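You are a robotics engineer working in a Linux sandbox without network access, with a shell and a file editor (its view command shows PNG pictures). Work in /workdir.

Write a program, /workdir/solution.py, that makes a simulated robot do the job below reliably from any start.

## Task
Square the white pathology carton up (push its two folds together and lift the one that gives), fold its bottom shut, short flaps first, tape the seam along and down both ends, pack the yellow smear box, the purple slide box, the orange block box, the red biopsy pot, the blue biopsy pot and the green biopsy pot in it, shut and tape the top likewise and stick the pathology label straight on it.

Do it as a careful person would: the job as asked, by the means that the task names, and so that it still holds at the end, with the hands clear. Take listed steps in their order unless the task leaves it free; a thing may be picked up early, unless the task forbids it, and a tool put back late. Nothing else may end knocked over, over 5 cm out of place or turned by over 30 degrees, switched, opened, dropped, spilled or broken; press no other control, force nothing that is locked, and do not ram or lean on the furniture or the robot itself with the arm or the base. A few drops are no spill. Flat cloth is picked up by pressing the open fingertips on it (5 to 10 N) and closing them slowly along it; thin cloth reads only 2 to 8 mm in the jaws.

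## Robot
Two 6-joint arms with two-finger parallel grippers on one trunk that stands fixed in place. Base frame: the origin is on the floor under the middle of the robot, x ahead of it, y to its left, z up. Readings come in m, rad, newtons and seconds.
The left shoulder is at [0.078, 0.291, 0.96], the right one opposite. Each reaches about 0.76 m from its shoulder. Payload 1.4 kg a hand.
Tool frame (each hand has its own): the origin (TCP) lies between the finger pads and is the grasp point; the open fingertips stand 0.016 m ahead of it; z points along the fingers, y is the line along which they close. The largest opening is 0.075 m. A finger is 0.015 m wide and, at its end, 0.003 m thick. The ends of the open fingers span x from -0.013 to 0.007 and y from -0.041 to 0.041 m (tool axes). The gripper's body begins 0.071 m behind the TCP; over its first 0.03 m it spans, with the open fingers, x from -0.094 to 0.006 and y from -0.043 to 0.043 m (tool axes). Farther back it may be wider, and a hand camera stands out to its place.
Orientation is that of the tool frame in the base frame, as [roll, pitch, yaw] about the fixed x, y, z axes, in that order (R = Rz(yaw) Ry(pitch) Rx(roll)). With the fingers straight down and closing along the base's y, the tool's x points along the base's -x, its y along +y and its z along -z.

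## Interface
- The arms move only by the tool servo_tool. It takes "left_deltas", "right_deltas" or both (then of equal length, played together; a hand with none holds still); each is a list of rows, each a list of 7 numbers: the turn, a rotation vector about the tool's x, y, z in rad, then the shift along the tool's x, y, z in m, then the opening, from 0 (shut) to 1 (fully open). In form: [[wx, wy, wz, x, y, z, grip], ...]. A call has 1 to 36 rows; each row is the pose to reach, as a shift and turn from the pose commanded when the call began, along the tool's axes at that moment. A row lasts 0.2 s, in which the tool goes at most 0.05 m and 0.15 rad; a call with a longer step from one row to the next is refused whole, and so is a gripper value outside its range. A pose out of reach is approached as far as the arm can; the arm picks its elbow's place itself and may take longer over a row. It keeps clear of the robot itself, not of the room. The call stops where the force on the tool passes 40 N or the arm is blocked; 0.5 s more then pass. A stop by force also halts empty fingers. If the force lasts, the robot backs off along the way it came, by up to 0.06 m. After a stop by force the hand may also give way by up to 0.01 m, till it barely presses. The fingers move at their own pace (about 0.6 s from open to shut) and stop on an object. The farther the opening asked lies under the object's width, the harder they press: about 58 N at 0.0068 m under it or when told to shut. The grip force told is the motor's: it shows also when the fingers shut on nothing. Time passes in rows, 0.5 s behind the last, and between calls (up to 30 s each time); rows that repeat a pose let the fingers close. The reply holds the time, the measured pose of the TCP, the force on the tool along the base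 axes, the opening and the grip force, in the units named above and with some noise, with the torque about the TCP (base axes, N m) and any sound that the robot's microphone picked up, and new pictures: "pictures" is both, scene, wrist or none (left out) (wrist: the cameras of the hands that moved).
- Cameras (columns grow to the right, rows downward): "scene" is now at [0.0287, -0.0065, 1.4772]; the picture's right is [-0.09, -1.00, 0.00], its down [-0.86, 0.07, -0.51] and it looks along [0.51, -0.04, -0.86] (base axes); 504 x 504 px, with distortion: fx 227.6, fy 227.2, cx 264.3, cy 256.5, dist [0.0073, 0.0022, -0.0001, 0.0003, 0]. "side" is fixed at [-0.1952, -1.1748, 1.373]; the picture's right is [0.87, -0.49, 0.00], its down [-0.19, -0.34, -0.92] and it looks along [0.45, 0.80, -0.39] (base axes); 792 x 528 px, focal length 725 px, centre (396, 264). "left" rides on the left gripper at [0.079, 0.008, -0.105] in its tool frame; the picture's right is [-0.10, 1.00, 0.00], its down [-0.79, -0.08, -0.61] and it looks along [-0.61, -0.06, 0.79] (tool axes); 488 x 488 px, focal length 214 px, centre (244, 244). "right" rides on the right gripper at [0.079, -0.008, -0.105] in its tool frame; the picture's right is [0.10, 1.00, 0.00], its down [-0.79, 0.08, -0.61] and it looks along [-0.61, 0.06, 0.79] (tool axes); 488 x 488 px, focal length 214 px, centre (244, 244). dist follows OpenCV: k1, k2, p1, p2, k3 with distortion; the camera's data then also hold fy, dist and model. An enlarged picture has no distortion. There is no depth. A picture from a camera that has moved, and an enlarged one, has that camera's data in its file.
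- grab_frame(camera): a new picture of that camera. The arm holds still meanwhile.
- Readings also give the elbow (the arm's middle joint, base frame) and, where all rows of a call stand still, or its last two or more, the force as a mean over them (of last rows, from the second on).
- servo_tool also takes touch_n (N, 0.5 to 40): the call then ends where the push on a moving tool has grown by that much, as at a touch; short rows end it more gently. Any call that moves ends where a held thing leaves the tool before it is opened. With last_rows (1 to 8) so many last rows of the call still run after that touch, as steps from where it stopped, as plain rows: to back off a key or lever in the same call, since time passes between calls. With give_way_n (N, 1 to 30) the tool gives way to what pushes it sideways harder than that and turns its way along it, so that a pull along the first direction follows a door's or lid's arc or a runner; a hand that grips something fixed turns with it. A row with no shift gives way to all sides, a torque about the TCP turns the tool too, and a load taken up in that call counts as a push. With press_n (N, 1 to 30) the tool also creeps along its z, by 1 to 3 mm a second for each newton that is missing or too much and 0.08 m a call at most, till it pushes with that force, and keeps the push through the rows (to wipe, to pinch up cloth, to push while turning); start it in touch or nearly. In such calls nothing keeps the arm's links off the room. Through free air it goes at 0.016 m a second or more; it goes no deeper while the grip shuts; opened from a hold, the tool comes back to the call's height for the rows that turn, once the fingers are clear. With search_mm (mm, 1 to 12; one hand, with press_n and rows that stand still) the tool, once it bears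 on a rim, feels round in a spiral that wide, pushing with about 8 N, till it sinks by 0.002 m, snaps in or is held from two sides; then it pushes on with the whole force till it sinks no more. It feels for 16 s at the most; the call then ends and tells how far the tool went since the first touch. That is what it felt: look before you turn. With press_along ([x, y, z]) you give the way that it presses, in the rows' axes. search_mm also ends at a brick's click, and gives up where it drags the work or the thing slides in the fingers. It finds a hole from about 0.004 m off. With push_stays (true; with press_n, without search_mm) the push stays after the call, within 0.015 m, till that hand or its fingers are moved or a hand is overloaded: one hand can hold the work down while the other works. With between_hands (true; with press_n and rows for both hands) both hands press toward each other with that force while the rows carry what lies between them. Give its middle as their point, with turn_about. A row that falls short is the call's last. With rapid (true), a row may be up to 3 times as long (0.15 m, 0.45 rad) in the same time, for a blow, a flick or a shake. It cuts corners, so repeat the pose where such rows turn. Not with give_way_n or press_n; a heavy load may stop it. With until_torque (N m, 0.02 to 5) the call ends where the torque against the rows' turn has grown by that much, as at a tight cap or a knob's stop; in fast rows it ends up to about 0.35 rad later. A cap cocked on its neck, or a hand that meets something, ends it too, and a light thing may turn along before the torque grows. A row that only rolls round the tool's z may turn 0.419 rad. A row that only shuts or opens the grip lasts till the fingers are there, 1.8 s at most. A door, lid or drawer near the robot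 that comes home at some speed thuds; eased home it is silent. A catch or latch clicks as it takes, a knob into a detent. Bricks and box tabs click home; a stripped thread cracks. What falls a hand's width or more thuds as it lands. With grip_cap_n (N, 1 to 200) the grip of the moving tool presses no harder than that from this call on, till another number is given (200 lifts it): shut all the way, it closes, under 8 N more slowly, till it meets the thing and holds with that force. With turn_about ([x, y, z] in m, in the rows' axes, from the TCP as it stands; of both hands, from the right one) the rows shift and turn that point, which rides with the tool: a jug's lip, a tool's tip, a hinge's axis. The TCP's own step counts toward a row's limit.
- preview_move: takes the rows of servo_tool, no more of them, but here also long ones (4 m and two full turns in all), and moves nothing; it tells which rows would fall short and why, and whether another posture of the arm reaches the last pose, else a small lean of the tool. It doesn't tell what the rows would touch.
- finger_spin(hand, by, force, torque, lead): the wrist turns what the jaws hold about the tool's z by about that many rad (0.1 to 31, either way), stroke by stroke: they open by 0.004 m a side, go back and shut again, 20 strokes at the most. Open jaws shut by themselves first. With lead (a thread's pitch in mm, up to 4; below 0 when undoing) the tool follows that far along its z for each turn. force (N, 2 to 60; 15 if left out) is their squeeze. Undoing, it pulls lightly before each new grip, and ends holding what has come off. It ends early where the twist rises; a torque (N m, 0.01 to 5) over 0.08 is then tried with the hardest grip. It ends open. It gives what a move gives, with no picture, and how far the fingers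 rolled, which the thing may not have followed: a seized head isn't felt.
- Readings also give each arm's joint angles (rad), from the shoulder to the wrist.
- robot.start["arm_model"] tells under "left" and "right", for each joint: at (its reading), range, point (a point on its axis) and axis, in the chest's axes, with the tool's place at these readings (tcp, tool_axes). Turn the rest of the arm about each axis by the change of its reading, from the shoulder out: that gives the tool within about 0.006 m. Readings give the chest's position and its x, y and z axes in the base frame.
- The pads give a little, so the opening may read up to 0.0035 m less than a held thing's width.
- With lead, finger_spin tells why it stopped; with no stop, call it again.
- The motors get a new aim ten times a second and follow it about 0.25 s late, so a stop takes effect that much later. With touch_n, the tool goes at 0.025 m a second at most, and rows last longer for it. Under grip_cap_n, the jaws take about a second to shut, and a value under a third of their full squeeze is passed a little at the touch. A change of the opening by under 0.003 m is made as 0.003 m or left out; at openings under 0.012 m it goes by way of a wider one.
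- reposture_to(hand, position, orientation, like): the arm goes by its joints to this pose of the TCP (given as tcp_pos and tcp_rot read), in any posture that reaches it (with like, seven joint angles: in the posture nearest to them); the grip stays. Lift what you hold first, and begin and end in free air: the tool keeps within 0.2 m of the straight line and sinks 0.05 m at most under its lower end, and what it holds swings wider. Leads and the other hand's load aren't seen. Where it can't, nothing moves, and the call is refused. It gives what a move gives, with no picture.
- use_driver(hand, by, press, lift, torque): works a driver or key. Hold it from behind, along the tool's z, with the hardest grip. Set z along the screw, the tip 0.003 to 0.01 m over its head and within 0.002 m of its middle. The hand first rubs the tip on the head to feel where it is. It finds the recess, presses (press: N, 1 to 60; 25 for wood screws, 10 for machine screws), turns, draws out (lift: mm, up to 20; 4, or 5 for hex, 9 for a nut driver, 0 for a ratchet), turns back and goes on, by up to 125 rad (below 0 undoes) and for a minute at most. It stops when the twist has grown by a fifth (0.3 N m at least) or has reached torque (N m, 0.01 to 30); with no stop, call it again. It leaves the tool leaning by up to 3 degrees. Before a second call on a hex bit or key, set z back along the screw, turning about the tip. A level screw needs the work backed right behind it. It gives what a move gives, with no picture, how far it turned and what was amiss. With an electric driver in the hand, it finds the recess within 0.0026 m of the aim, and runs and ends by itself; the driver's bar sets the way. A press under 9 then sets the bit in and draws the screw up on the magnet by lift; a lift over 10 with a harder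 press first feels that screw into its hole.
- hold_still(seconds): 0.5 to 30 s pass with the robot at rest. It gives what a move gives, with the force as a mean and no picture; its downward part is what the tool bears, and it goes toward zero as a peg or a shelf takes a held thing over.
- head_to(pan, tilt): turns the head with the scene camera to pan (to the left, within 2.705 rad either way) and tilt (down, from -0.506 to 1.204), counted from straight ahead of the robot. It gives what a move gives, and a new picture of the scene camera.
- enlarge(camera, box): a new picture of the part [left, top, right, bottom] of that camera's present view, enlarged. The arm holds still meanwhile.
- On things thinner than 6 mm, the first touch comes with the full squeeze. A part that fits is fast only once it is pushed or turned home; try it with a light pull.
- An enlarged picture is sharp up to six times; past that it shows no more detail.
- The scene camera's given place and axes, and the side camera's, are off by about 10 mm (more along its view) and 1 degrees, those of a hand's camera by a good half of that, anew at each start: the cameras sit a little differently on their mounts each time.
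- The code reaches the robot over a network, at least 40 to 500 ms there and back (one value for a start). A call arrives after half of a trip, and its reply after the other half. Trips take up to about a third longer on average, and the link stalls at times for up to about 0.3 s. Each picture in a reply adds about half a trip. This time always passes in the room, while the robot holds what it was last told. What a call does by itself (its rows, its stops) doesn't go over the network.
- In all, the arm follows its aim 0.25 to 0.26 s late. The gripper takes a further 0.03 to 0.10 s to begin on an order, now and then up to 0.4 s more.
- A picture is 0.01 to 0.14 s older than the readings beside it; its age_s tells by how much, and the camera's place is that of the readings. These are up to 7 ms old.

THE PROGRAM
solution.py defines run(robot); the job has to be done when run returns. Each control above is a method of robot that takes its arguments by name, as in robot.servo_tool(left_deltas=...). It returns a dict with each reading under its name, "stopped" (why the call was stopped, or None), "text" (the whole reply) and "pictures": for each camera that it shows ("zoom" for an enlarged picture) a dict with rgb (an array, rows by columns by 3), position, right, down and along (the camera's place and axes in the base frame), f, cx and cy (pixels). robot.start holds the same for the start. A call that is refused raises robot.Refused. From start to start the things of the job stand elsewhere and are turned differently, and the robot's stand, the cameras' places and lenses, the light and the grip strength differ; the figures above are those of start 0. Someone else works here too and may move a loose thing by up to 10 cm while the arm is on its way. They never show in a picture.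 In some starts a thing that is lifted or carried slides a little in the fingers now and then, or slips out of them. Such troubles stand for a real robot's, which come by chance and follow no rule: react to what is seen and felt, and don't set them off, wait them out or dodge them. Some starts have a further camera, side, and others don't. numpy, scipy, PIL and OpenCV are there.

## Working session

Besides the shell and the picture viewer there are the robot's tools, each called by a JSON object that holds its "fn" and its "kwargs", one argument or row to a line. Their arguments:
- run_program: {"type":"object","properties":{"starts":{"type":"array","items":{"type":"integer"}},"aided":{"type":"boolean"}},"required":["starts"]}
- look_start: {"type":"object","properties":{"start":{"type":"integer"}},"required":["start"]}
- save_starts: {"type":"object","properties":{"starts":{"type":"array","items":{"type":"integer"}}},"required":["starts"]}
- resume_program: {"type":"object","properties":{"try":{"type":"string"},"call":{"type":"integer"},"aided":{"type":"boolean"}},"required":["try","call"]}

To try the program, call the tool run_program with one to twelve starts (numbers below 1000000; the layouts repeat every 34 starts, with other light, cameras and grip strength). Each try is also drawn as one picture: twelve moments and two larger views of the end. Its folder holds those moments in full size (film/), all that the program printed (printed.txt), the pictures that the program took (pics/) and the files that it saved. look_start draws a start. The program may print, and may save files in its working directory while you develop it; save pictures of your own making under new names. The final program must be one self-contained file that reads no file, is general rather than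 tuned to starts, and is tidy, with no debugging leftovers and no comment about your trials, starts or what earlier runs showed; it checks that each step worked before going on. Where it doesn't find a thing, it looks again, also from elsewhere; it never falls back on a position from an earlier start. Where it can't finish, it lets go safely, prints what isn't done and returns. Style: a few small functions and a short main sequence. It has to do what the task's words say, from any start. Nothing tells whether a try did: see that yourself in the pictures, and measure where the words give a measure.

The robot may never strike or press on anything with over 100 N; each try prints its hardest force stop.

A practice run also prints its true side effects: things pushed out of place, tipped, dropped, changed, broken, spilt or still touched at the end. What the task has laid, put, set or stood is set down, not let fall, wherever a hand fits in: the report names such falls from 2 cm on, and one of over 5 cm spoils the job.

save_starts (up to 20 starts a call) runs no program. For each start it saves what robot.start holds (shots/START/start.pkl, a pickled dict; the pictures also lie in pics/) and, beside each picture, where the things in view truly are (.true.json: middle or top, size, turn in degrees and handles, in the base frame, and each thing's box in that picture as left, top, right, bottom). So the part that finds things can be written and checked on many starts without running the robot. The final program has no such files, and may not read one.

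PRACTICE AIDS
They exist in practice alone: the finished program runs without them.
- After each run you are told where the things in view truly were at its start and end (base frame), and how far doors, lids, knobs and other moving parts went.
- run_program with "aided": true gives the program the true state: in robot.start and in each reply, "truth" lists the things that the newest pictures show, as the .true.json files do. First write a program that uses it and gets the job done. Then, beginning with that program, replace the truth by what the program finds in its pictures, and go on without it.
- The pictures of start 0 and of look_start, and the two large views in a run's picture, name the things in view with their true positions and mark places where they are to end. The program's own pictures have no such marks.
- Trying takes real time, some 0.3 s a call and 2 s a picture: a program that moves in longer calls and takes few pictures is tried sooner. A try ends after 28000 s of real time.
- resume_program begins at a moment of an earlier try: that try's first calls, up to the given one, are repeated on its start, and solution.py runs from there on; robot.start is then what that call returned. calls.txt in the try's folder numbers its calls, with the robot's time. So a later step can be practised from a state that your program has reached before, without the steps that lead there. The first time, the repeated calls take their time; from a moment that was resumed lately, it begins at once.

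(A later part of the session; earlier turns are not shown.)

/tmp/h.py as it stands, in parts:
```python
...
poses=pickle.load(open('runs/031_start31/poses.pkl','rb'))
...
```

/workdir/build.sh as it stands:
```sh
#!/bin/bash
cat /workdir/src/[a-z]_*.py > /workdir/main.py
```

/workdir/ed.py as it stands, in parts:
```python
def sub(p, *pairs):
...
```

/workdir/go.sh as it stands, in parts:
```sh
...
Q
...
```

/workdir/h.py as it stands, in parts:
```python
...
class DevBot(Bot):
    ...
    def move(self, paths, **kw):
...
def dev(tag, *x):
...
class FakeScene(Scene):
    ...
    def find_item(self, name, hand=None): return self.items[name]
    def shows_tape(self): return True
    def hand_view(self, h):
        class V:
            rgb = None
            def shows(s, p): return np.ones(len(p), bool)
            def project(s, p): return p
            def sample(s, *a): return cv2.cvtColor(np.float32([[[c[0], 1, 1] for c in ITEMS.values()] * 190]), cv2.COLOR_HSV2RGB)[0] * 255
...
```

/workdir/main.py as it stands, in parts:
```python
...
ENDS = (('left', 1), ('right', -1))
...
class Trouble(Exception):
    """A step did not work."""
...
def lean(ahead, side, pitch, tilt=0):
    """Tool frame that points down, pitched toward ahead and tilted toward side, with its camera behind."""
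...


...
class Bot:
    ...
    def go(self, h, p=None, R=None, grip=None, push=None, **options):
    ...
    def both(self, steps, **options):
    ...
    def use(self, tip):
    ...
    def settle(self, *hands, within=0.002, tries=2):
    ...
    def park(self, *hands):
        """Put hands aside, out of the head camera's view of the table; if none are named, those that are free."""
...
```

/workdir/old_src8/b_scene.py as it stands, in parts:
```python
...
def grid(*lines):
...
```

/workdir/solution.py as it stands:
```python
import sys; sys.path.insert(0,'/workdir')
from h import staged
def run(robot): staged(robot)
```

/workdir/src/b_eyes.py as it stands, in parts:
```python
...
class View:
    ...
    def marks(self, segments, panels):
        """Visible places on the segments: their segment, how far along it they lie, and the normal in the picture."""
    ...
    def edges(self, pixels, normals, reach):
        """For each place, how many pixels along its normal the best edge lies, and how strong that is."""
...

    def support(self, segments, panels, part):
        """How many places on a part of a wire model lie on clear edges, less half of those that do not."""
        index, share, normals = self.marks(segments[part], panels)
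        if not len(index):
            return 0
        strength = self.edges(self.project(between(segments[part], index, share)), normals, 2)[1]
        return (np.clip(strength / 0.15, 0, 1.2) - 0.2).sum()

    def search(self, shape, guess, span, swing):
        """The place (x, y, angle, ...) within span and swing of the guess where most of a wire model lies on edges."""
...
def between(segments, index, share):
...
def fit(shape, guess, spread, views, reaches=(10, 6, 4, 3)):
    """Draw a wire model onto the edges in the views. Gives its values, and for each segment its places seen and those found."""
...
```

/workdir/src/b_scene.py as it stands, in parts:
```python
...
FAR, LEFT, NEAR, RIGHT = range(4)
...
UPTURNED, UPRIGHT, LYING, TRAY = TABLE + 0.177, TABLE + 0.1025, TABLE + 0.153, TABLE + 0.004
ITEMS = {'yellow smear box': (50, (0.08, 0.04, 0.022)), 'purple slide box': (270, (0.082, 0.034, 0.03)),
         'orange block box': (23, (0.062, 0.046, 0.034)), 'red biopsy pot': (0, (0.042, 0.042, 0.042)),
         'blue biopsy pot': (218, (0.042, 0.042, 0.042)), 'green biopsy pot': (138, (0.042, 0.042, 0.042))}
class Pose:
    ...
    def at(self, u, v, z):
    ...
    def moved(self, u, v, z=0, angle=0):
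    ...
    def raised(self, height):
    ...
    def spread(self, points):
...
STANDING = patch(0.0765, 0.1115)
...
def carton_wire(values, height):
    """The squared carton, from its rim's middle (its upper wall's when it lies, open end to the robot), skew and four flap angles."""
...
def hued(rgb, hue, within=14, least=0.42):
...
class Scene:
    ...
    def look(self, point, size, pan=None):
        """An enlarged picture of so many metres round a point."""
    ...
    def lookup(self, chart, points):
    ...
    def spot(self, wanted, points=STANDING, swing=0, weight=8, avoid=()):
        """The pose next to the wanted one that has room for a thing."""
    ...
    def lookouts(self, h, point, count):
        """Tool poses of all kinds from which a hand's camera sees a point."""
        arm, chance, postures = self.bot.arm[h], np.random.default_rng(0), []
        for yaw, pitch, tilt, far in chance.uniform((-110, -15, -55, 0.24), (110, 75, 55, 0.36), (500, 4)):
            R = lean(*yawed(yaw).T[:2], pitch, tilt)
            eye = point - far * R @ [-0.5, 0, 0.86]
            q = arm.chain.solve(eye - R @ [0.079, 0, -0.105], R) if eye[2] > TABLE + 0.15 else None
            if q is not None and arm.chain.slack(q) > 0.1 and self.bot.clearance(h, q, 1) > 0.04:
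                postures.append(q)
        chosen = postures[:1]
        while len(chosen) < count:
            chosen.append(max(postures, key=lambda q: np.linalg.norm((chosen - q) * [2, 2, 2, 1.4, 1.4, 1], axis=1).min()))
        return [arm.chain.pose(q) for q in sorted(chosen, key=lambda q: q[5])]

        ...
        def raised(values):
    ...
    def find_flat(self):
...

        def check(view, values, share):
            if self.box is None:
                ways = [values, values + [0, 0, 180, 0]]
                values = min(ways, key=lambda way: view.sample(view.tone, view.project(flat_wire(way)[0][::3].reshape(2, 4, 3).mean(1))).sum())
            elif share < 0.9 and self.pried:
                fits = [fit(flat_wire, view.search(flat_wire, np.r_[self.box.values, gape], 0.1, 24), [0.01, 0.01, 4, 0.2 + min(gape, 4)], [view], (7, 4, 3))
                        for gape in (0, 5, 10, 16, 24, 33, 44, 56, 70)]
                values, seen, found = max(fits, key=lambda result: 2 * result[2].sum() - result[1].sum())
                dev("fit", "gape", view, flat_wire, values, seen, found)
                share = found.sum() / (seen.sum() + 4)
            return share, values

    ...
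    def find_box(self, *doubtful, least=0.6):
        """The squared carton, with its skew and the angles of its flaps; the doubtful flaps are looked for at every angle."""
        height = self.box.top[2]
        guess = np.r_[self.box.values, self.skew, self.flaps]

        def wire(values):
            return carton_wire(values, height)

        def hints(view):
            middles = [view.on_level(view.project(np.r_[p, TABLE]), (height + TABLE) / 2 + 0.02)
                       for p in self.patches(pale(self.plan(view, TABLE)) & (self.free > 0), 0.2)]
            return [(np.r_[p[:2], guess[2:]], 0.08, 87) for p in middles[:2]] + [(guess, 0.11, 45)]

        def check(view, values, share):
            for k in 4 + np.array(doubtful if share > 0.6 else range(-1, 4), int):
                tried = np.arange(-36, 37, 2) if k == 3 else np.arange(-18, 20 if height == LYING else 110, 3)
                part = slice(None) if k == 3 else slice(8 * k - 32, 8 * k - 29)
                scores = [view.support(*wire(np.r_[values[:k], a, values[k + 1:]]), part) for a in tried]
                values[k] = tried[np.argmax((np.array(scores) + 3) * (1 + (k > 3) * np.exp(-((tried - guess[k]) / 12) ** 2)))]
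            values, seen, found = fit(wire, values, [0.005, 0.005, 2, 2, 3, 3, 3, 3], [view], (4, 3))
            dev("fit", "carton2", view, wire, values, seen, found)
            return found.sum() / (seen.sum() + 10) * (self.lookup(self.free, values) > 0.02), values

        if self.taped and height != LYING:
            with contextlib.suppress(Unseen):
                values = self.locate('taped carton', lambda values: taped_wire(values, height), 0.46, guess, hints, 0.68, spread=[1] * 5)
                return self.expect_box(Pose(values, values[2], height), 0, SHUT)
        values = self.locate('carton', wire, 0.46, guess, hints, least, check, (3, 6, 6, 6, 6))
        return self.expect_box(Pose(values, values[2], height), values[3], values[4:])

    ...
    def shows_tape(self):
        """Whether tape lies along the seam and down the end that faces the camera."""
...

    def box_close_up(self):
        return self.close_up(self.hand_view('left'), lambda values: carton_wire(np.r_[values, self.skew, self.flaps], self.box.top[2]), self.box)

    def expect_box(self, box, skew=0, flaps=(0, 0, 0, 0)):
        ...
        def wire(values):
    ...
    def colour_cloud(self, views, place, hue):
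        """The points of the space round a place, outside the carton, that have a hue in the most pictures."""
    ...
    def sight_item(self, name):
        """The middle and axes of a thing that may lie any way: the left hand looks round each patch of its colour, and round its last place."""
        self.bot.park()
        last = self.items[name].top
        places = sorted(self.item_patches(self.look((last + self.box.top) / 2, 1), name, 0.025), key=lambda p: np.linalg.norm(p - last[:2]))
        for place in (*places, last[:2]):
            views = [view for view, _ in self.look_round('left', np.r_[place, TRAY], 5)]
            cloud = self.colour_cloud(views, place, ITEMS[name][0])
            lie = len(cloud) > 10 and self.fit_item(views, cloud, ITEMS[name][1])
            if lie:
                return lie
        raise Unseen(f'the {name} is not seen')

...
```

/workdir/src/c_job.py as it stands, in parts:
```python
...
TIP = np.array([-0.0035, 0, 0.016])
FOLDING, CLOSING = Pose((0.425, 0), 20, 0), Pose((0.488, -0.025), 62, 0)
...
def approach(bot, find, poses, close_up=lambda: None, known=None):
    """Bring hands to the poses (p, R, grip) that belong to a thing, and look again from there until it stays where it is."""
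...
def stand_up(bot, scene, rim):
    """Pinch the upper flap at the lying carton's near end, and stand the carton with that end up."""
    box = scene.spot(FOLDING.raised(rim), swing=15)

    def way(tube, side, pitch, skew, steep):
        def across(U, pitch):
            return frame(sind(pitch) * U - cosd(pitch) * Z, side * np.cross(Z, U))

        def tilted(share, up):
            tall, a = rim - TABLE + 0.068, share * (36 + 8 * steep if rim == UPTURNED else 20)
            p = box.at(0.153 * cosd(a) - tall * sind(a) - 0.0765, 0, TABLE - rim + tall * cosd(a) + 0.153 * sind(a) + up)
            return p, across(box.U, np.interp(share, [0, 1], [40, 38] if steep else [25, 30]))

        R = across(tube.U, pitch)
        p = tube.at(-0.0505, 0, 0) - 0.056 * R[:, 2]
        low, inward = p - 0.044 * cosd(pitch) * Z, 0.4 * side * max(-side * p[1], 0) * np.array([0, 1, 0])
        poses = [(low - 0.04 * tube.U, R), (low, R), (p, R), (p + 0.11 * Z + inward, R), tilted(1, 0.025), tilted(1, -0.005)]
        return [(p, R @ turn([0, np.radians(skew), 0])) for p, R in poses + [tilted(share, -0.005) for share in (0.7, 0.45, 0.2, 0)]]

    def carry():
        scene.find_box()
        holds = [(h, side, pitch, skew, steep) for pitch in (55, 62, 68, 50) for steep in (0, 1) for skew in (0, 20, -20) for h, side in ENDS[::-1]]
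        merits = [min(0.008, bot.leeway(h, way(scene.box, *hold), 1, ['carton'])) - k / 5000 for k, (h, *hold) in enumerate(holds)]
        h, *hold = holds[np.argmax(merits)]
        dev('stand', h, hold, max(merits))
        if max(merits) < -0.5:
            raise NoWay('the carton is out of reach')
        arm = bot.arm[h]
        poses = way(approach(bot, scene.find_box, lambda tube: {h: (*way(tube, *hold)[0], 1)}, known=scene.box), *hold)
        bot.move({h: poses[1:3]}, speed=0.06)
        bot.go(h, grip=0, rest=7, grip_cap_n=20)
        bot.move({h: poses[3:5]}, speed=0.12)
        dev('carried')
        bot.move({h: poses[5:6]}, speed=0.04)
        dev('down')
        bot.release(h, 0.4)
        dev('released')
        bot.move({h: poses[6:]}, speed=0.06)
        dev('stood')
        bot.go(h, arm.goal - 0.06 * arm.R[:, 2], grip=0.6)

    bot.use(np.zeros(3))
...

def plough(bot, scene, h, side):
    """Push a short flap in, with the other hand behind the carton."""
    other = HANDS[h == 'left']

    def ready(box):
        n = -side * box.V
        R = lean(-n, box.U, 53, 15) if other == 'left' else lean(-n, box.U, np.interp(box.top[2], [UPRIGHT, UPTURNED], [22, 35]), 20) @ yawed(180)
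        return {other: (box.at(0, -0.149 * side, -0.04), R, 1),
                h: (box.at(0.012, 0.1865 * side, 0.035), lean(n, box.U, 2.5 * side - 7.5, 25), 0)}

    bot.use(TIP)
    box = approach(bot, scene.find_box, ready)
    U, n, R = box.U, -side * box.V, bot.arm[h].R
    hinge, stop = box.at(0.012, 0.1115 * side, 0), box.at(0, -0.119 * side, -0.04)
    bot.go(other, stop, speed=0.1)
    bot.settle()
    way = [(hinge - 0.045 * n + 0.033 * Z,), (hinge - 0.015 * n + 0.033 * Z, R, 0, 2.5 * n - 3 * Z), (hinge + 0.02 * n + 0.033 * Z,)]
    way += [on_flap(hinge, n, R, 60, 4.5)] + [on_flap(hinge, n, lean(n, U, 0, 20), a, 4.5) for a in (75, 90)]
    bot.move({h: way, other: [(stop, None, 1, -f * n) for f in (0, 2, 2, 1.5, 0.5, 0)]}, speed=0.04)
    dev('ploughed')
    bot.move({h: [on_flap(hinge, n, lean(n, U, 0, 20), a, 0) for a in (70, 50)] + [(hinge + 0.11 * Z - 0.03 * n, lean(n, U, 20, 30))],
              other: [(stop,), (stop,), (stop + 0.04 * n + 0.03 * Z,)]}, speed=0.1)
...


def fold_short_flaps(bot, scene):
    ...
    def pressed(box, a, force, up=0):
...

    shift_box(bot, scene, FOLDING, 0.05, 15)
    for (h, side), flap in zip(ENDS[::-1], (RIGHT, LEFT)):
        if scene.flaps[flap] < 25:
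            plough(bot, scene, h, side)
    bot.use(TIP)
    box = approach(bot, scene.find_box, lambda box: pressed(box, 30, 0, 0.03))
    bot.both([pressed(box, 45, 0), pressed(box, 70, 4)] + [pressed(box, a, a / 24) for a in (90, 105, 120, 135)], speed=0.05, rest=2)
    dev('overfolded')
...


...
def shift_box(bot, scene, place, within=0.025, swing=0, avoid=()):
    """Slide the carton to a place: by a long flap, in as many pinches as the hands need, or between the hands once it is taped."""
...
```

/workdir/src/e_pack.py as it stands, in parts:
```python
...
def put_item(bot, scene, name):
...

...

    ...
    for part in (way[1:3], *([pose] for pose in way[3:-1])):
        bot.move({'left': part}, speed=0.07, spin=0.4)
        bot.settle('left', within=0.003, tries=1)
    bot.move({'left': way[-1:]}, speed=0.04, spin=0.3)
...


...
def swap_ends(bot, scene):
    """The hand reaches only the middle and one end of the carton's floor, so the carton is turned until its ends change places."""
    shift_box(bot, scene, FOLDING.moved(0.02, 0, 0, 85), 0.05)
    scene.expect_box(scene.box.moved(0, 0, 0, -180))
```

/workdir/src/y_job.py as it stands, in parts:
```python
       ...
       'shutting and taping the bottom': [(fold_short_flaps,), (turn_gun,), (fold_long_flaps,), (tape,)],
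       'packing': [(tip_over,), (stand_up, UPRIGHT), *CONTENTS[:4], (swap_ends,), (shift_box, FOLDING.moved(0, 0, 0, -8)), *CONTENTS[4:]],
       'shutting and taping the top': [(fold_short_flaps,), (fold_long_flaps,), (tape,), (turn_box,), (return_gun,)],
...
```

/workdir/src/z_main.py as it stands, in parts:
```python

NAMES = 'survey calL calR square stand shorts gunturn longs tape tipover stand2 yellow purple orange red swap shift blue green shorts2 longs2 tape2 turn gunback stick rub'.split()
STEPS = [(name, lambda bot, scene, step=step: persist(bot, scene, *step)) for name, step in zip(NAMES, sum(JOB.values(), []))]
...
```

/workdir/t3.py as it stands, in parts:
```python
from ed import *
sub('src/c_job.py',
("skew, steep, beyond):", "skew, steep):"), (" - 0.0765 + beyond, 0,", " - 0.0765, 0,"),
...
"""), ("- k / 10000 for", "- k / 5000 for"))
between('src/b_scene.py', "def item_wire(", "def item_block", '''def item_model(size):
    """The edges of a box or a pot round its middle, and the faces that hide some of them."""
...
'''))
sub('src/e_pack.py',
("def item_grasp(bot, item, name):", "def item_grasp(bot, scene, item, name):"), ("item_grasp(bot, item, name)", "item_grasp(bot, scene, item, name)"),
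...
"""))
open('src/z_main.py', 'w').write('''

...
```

View /workdir/v/a.png

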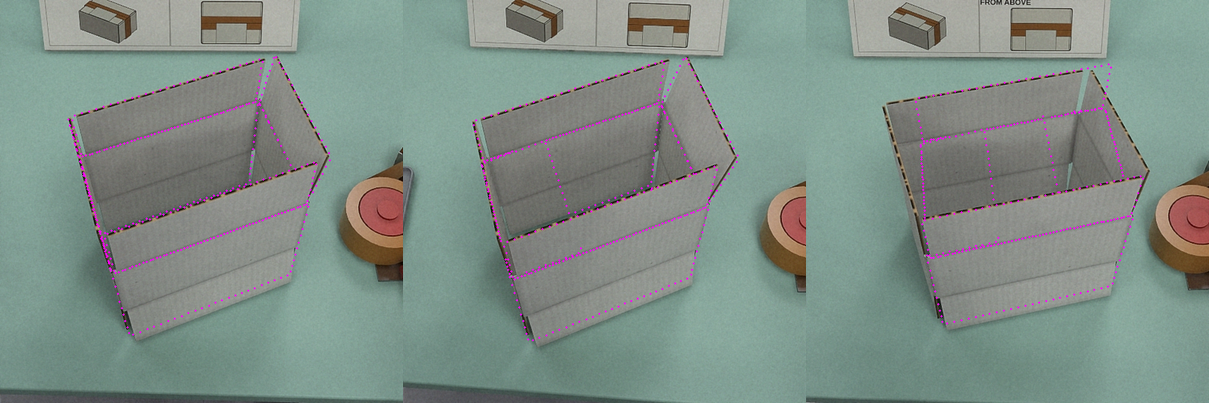

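```bash
cd /workdir && python - <<'E'
from ed import *
between('src/b_scene.py', "        def check(view, values, share):\n            for k in 4 + np.array(doubtful", "        if self.taped and height != LYING:", """        def swept(view, start, parts):
            values = start.copy()
            for k in parts:
                tried = np.arange(-36, 37, 2) if k == 3 else np.arange(-18, 20 if height == LYING else 110, 3)
                weights = np.ones(32) if k == 3 else np.roll(np.r_[0.4, 1.5, 0.4, np.zeros(29)], 8 * k)
                scores = [view.support(*wire(np.r_[values[:k], a, values[k + 1:]]), weights) for a in tried]
                values[k] = tried[np.argmax((np.array(scores) + 3) * (1 + (k > 3) * np.exp(-((tried - start[k]) / 12) ** 2)))]
            return fit(wire, values, [0.005, 0.005, 2, 2, 3, 3, 3, 3], [view], (4, 3))

        def check(view, values, share):
            parts = 4 + np.array(doubtful if share > 0.6 else range(-1, 4), int)
            starts, upright = [values], np.where(np.isin(range(8), parts), 0, guess)
            if share < 0.88 and np.abs(upright - guess).max() > 20:
                starts.append(fit(wire, view.search(wire, upright, 0.04, 12), [0.01, 0.01, 4, 3, 6, 6, 6, 6], [view], (7, 4, 3))[0])
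            values, seen, found = max((swept(view, start, parts) for start in starts), key=lambda result: result[2].sum() / (result[1].sum() + 10))
            dev("fit", "carton2", view, wire, values, seen, found)
            return found.sum() / (seen.sum() + 10) * (self.lookup(self.free, values) > 0.02), values

""")
sub('src/b_eyes.py', ('''    def support(self, segments, panels, part):
        """How many places on a part of a wire model lie on clear edges, less half of those that do not."""
        index, share, normals = self.marks(segments[part], panels)
''', '''    def support(self, segments, panels, weights):
        """How many places on a wire model lie on clear edges, less a share of those that do not, each by the weight of its segment."""
        part = weights > 0
        index, share, normals = self.marks(segments[part], panels)
'''), ("        return (np.clip(strength / 0.15, 0, 1.2) - 0.2).sum()", "        return (np.clip(strength / 0.15, 0, 1.2) - 0.2) @ weights[part][index]"))
sub('src/b_scene.py', ("""    def box_close_up(self):""", '''    def shows_packed_end(self, end):
        """Whether more red and orange shows inside the open carton at this end than at the other."""
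        box = self.find_box()
        view, walls = self.look(box.top, 0.4), carton_wire(np.r_[box.values, self.skew, self.flaps], box.top[2])[1]
        halves = [box.spread(grid(np.linspace(-0.066, 0.066, 23), s * np.linspace(0.05, 0.1, 9), [-0.06])) for s in (end, -end)]
        here, there = ((hued(view.sample(view.rgb, view.project(points)), 8, 18) & view.shows(points, walls)).sum() for points in halves)
        dev('say', 'ends', here, there)
        return here > there + 3

    def box_close_up(self):'''),
("""        chosen = postures[:1]
        while len(chosen) < count:""", """        chosen = postures[:1]
        while len(chosen) < min(count, len(postures)):"""),
("""            cloud = self.colour_cloud(views, place, ITEMS[name][0])
""", """            cloud = self.colour_cloud(views, place, ITEMS[name][0]) if views else []
"""))
sub('src/e_pack.py', ("""    shift_box(bot, scene, FOLDING.moved(0.02, 0, 0, 85), 0.05)
    scene.expect_box(scene.box.moved(0, 0, 0, -180))
""", """    if not bot.tries or scene.shows_packed_end(-1):
        shift_box(bot, scene, FOLDING.moved(0.02, 0, 0, 85), 0.05)
        scene.expect_box(scene.box.moved(0, 0, 0, -180))
    shift_box(bot, scene, FOLDING.moved(0, 0, 0, -8))
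    bot.park()
    if scene.shows_packed_end(-1):
        raise Trouble('the carton has not turned round')
"""), ("speed=0.07, spin=0.4)\n        bot.settle('left', within=0.003", "speed=0.055, spin=0.35)\n        bot.settle('left', within=0.003"))
sub('src/y_job.py', ("(swap_ends,), (shift_box, FOLDING.moved(0, 0, 0, -8)), ", "(swap_ends,), "))
sub('src/z_main.py', ("swap shift blue", "swap blue"))
sub('src/c_job.py', ("""    box = scene.spot(FOLDING.raised(rim), swing=15)
""", """    box = scene.spot(FOLDING.raised(rim), np.vstack([STANDING, grid([-0.135], [-0.04, 0.04], [0])]), 15)
"""), ("(36 + 8 * steep if", "(32 + 8 * steep if"), ("tilted(1, -0.005)]", "tilted(1, -0.002)]"), ("for share in (0.7, 0.45, 0.2, 0)]]", "for share in (0.7, 0.45, 0.25, 0.05)]]"),
("""        bot.move({h: poses[6:]}, speed=0.06)
        dev('stood')
        bot.go(h, arm.goal - 0.06 * arm.R[:, 2], grip=0.6)
""", """        bot.move({h: [(*pose, grip) for pose, grip in zip(poses[6:], (0.4, 0.4, 0.6, 0.8))]}, speed=0.06)
        dev('stood')
        bot.go(h, arm.goal - 0.06 * arm.R[:, 2], speed=0.08)
"""),
("""def plough(bot, scene, h, side):""", '''def spread_long_flaps(bot, scene):
    """Bend both long flaps outward at once; while they lean in, the short flaps catch on their edges."""
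    def tips(box, u=0.05, z=0.11):
        return {h: (box.at(-s * u, 0.012 * s, z), lean(-s * box.V, box.U, 45, 10 - 10 * s), 0) for h, s in ENDS}

    bot.use(TIP)
    box = approach(bot, scene.find_box, tips)
    bot.both([tips(box, 0.05, 0.05), tips(box, 0.097, 0.048)], speed=0.05, rest=8)
    dev('spread')
    bot.both([tips(box, 0.055, 0.05), tips(box, 0.055, 0.13)], speed=0.1)


def plough(bot, scene, h, side):'''),
("""    for (h, side), flap in zip(ENDS[::-1], (RIGHT, LEFT)):
        if scene.flaps[flap] < 25:
            plough(bot, scene, h, side)
    bot.use(TIP)
    box = approach(bot, scene.find_box, lambda box: pressed(box, 30, 0, 0.03))
""", """    if bot.tries or max(scene.flaps[[FAR, NEAR]]) > SPREAD:
        spread_long_flaps(bot, scene)
    for (h, side), flap in zip(ENDS[::-1], (RIGHT, LEFT)):
        if scene.flaps[flap] < 25:
            plough(bot, scene, h, side)
            scene.find_box(flap)
        if scene.flaps[flap] < 15:
            raise Trouble('a short flap does not go in')
    bot.use(TIP)
    box = approach(bot, scene.find_box, lambda box: pressed(box, 30, 0, 0.03), known=scene.box)
"""))
sub('src/c_job.py', ("> SPREAD", "> -99"))
sub('h.py', ("    def shows_tape(self): return True\n", "    def shows_tape(self): return True\n    def shows_packed_end(self, end): return False\n"))
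E
./build.sh; sed -i '/bot.k = k; view/,/builtins.print(j/d' t38.py; OMP_NUM_THREADS=1 python t38.py | tr -d ,; NOROUTE=1 CUT=330 TAIL=40 G=-0.012 S=0 ./go.sh "" stand2 "all" all
```

```text
fit 298 carton 0.79/365 [417 22 24 -4 4 83 1 86]
fit 298 carton2 0.85/450 [417 23 24 -4 4 0 1 -10]
fit 367 carton 0.78/367 [413 44 27 -5 4 81 0 87]
fit 367 carton2 0.84/450 [413 45 27 -6 4 1 0 -16]
fit 433 carton 0.69/352 [427 16 16 -2 4 92 -1 87]
fit 433 carton2 0.75/380 [427 16 16 -1 5 0 -1 87]
fit 433 carton 0.67/349 [432 -2 15 -6 3 80 -1 88]
fit 433 carton2 0.67/369 [432 -1 15 -6 3 -15 -1 51]
0 | stand more stand=r[-1 55 -20 0]@0.007 | shorts dev=5@rspread_l:1552
1 | stand more stand=r[-1 55 -20 0]@0.007
3 | stand more stand=l[1 55 -20 0]@0.005
5 | gunturn rest=[30 -39 69]@0.013
6 | stand more stand=l[1 50 -20 0]@-0.0
7 | stand more stand=r[-1 55 -20 0]@0.007
8 | stand more stand=r[-1 55 -20 0]@0.007
15 | stand more stand=r[-1 55 -20 0]@0.007
19 | stand2 more stand=r[-1 55 -20 0]@0.007
20 | stand more stand=r[-1 55 -20 0]@0.007
21 | stand more stand=r[-1 55 -20 0]@0.007 | shorts dev=5@rspread_l:1552
22 | stand more stand=r[-1 55 -20 0]@0.007
23 | stand more stand=r[-1 55 0 1]@0.007 | longs more way0=7@l[1 -1 48] | tipover dev=4@rclasp:1756 | stand2 more stand=r[-1 55 -20 0]@0.007
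25 | stand more stand=r[-1 55 -20 0]@0.007 | shorts dev=5@rspread_l:1552
26 | stand more stand=l[1 50 -20 0]@-0.005
29 | stand more stand=r[-1 55 0 1]@0.007 | shorts more way0=7@l[1 -1 48] | stand2 more stand=r[-1 55 -20 0]@0.007
32 | gunturn rest=[26 -10 -59]@0.009
33 | stand more stand=r[-1 55 -20 0]@0.007 | gunturn rest=[35 -39 58]@0.012
```

```bash
cd /workdir && ./go.sh "" rub "all" none; df -h /workdir | tail -1; rm -rf runs/115_* runs/116_* runs/117_* runs/119_* runs/12[012]_*
```

```text
/dev/vda        252G   10G   72G  13% /
```

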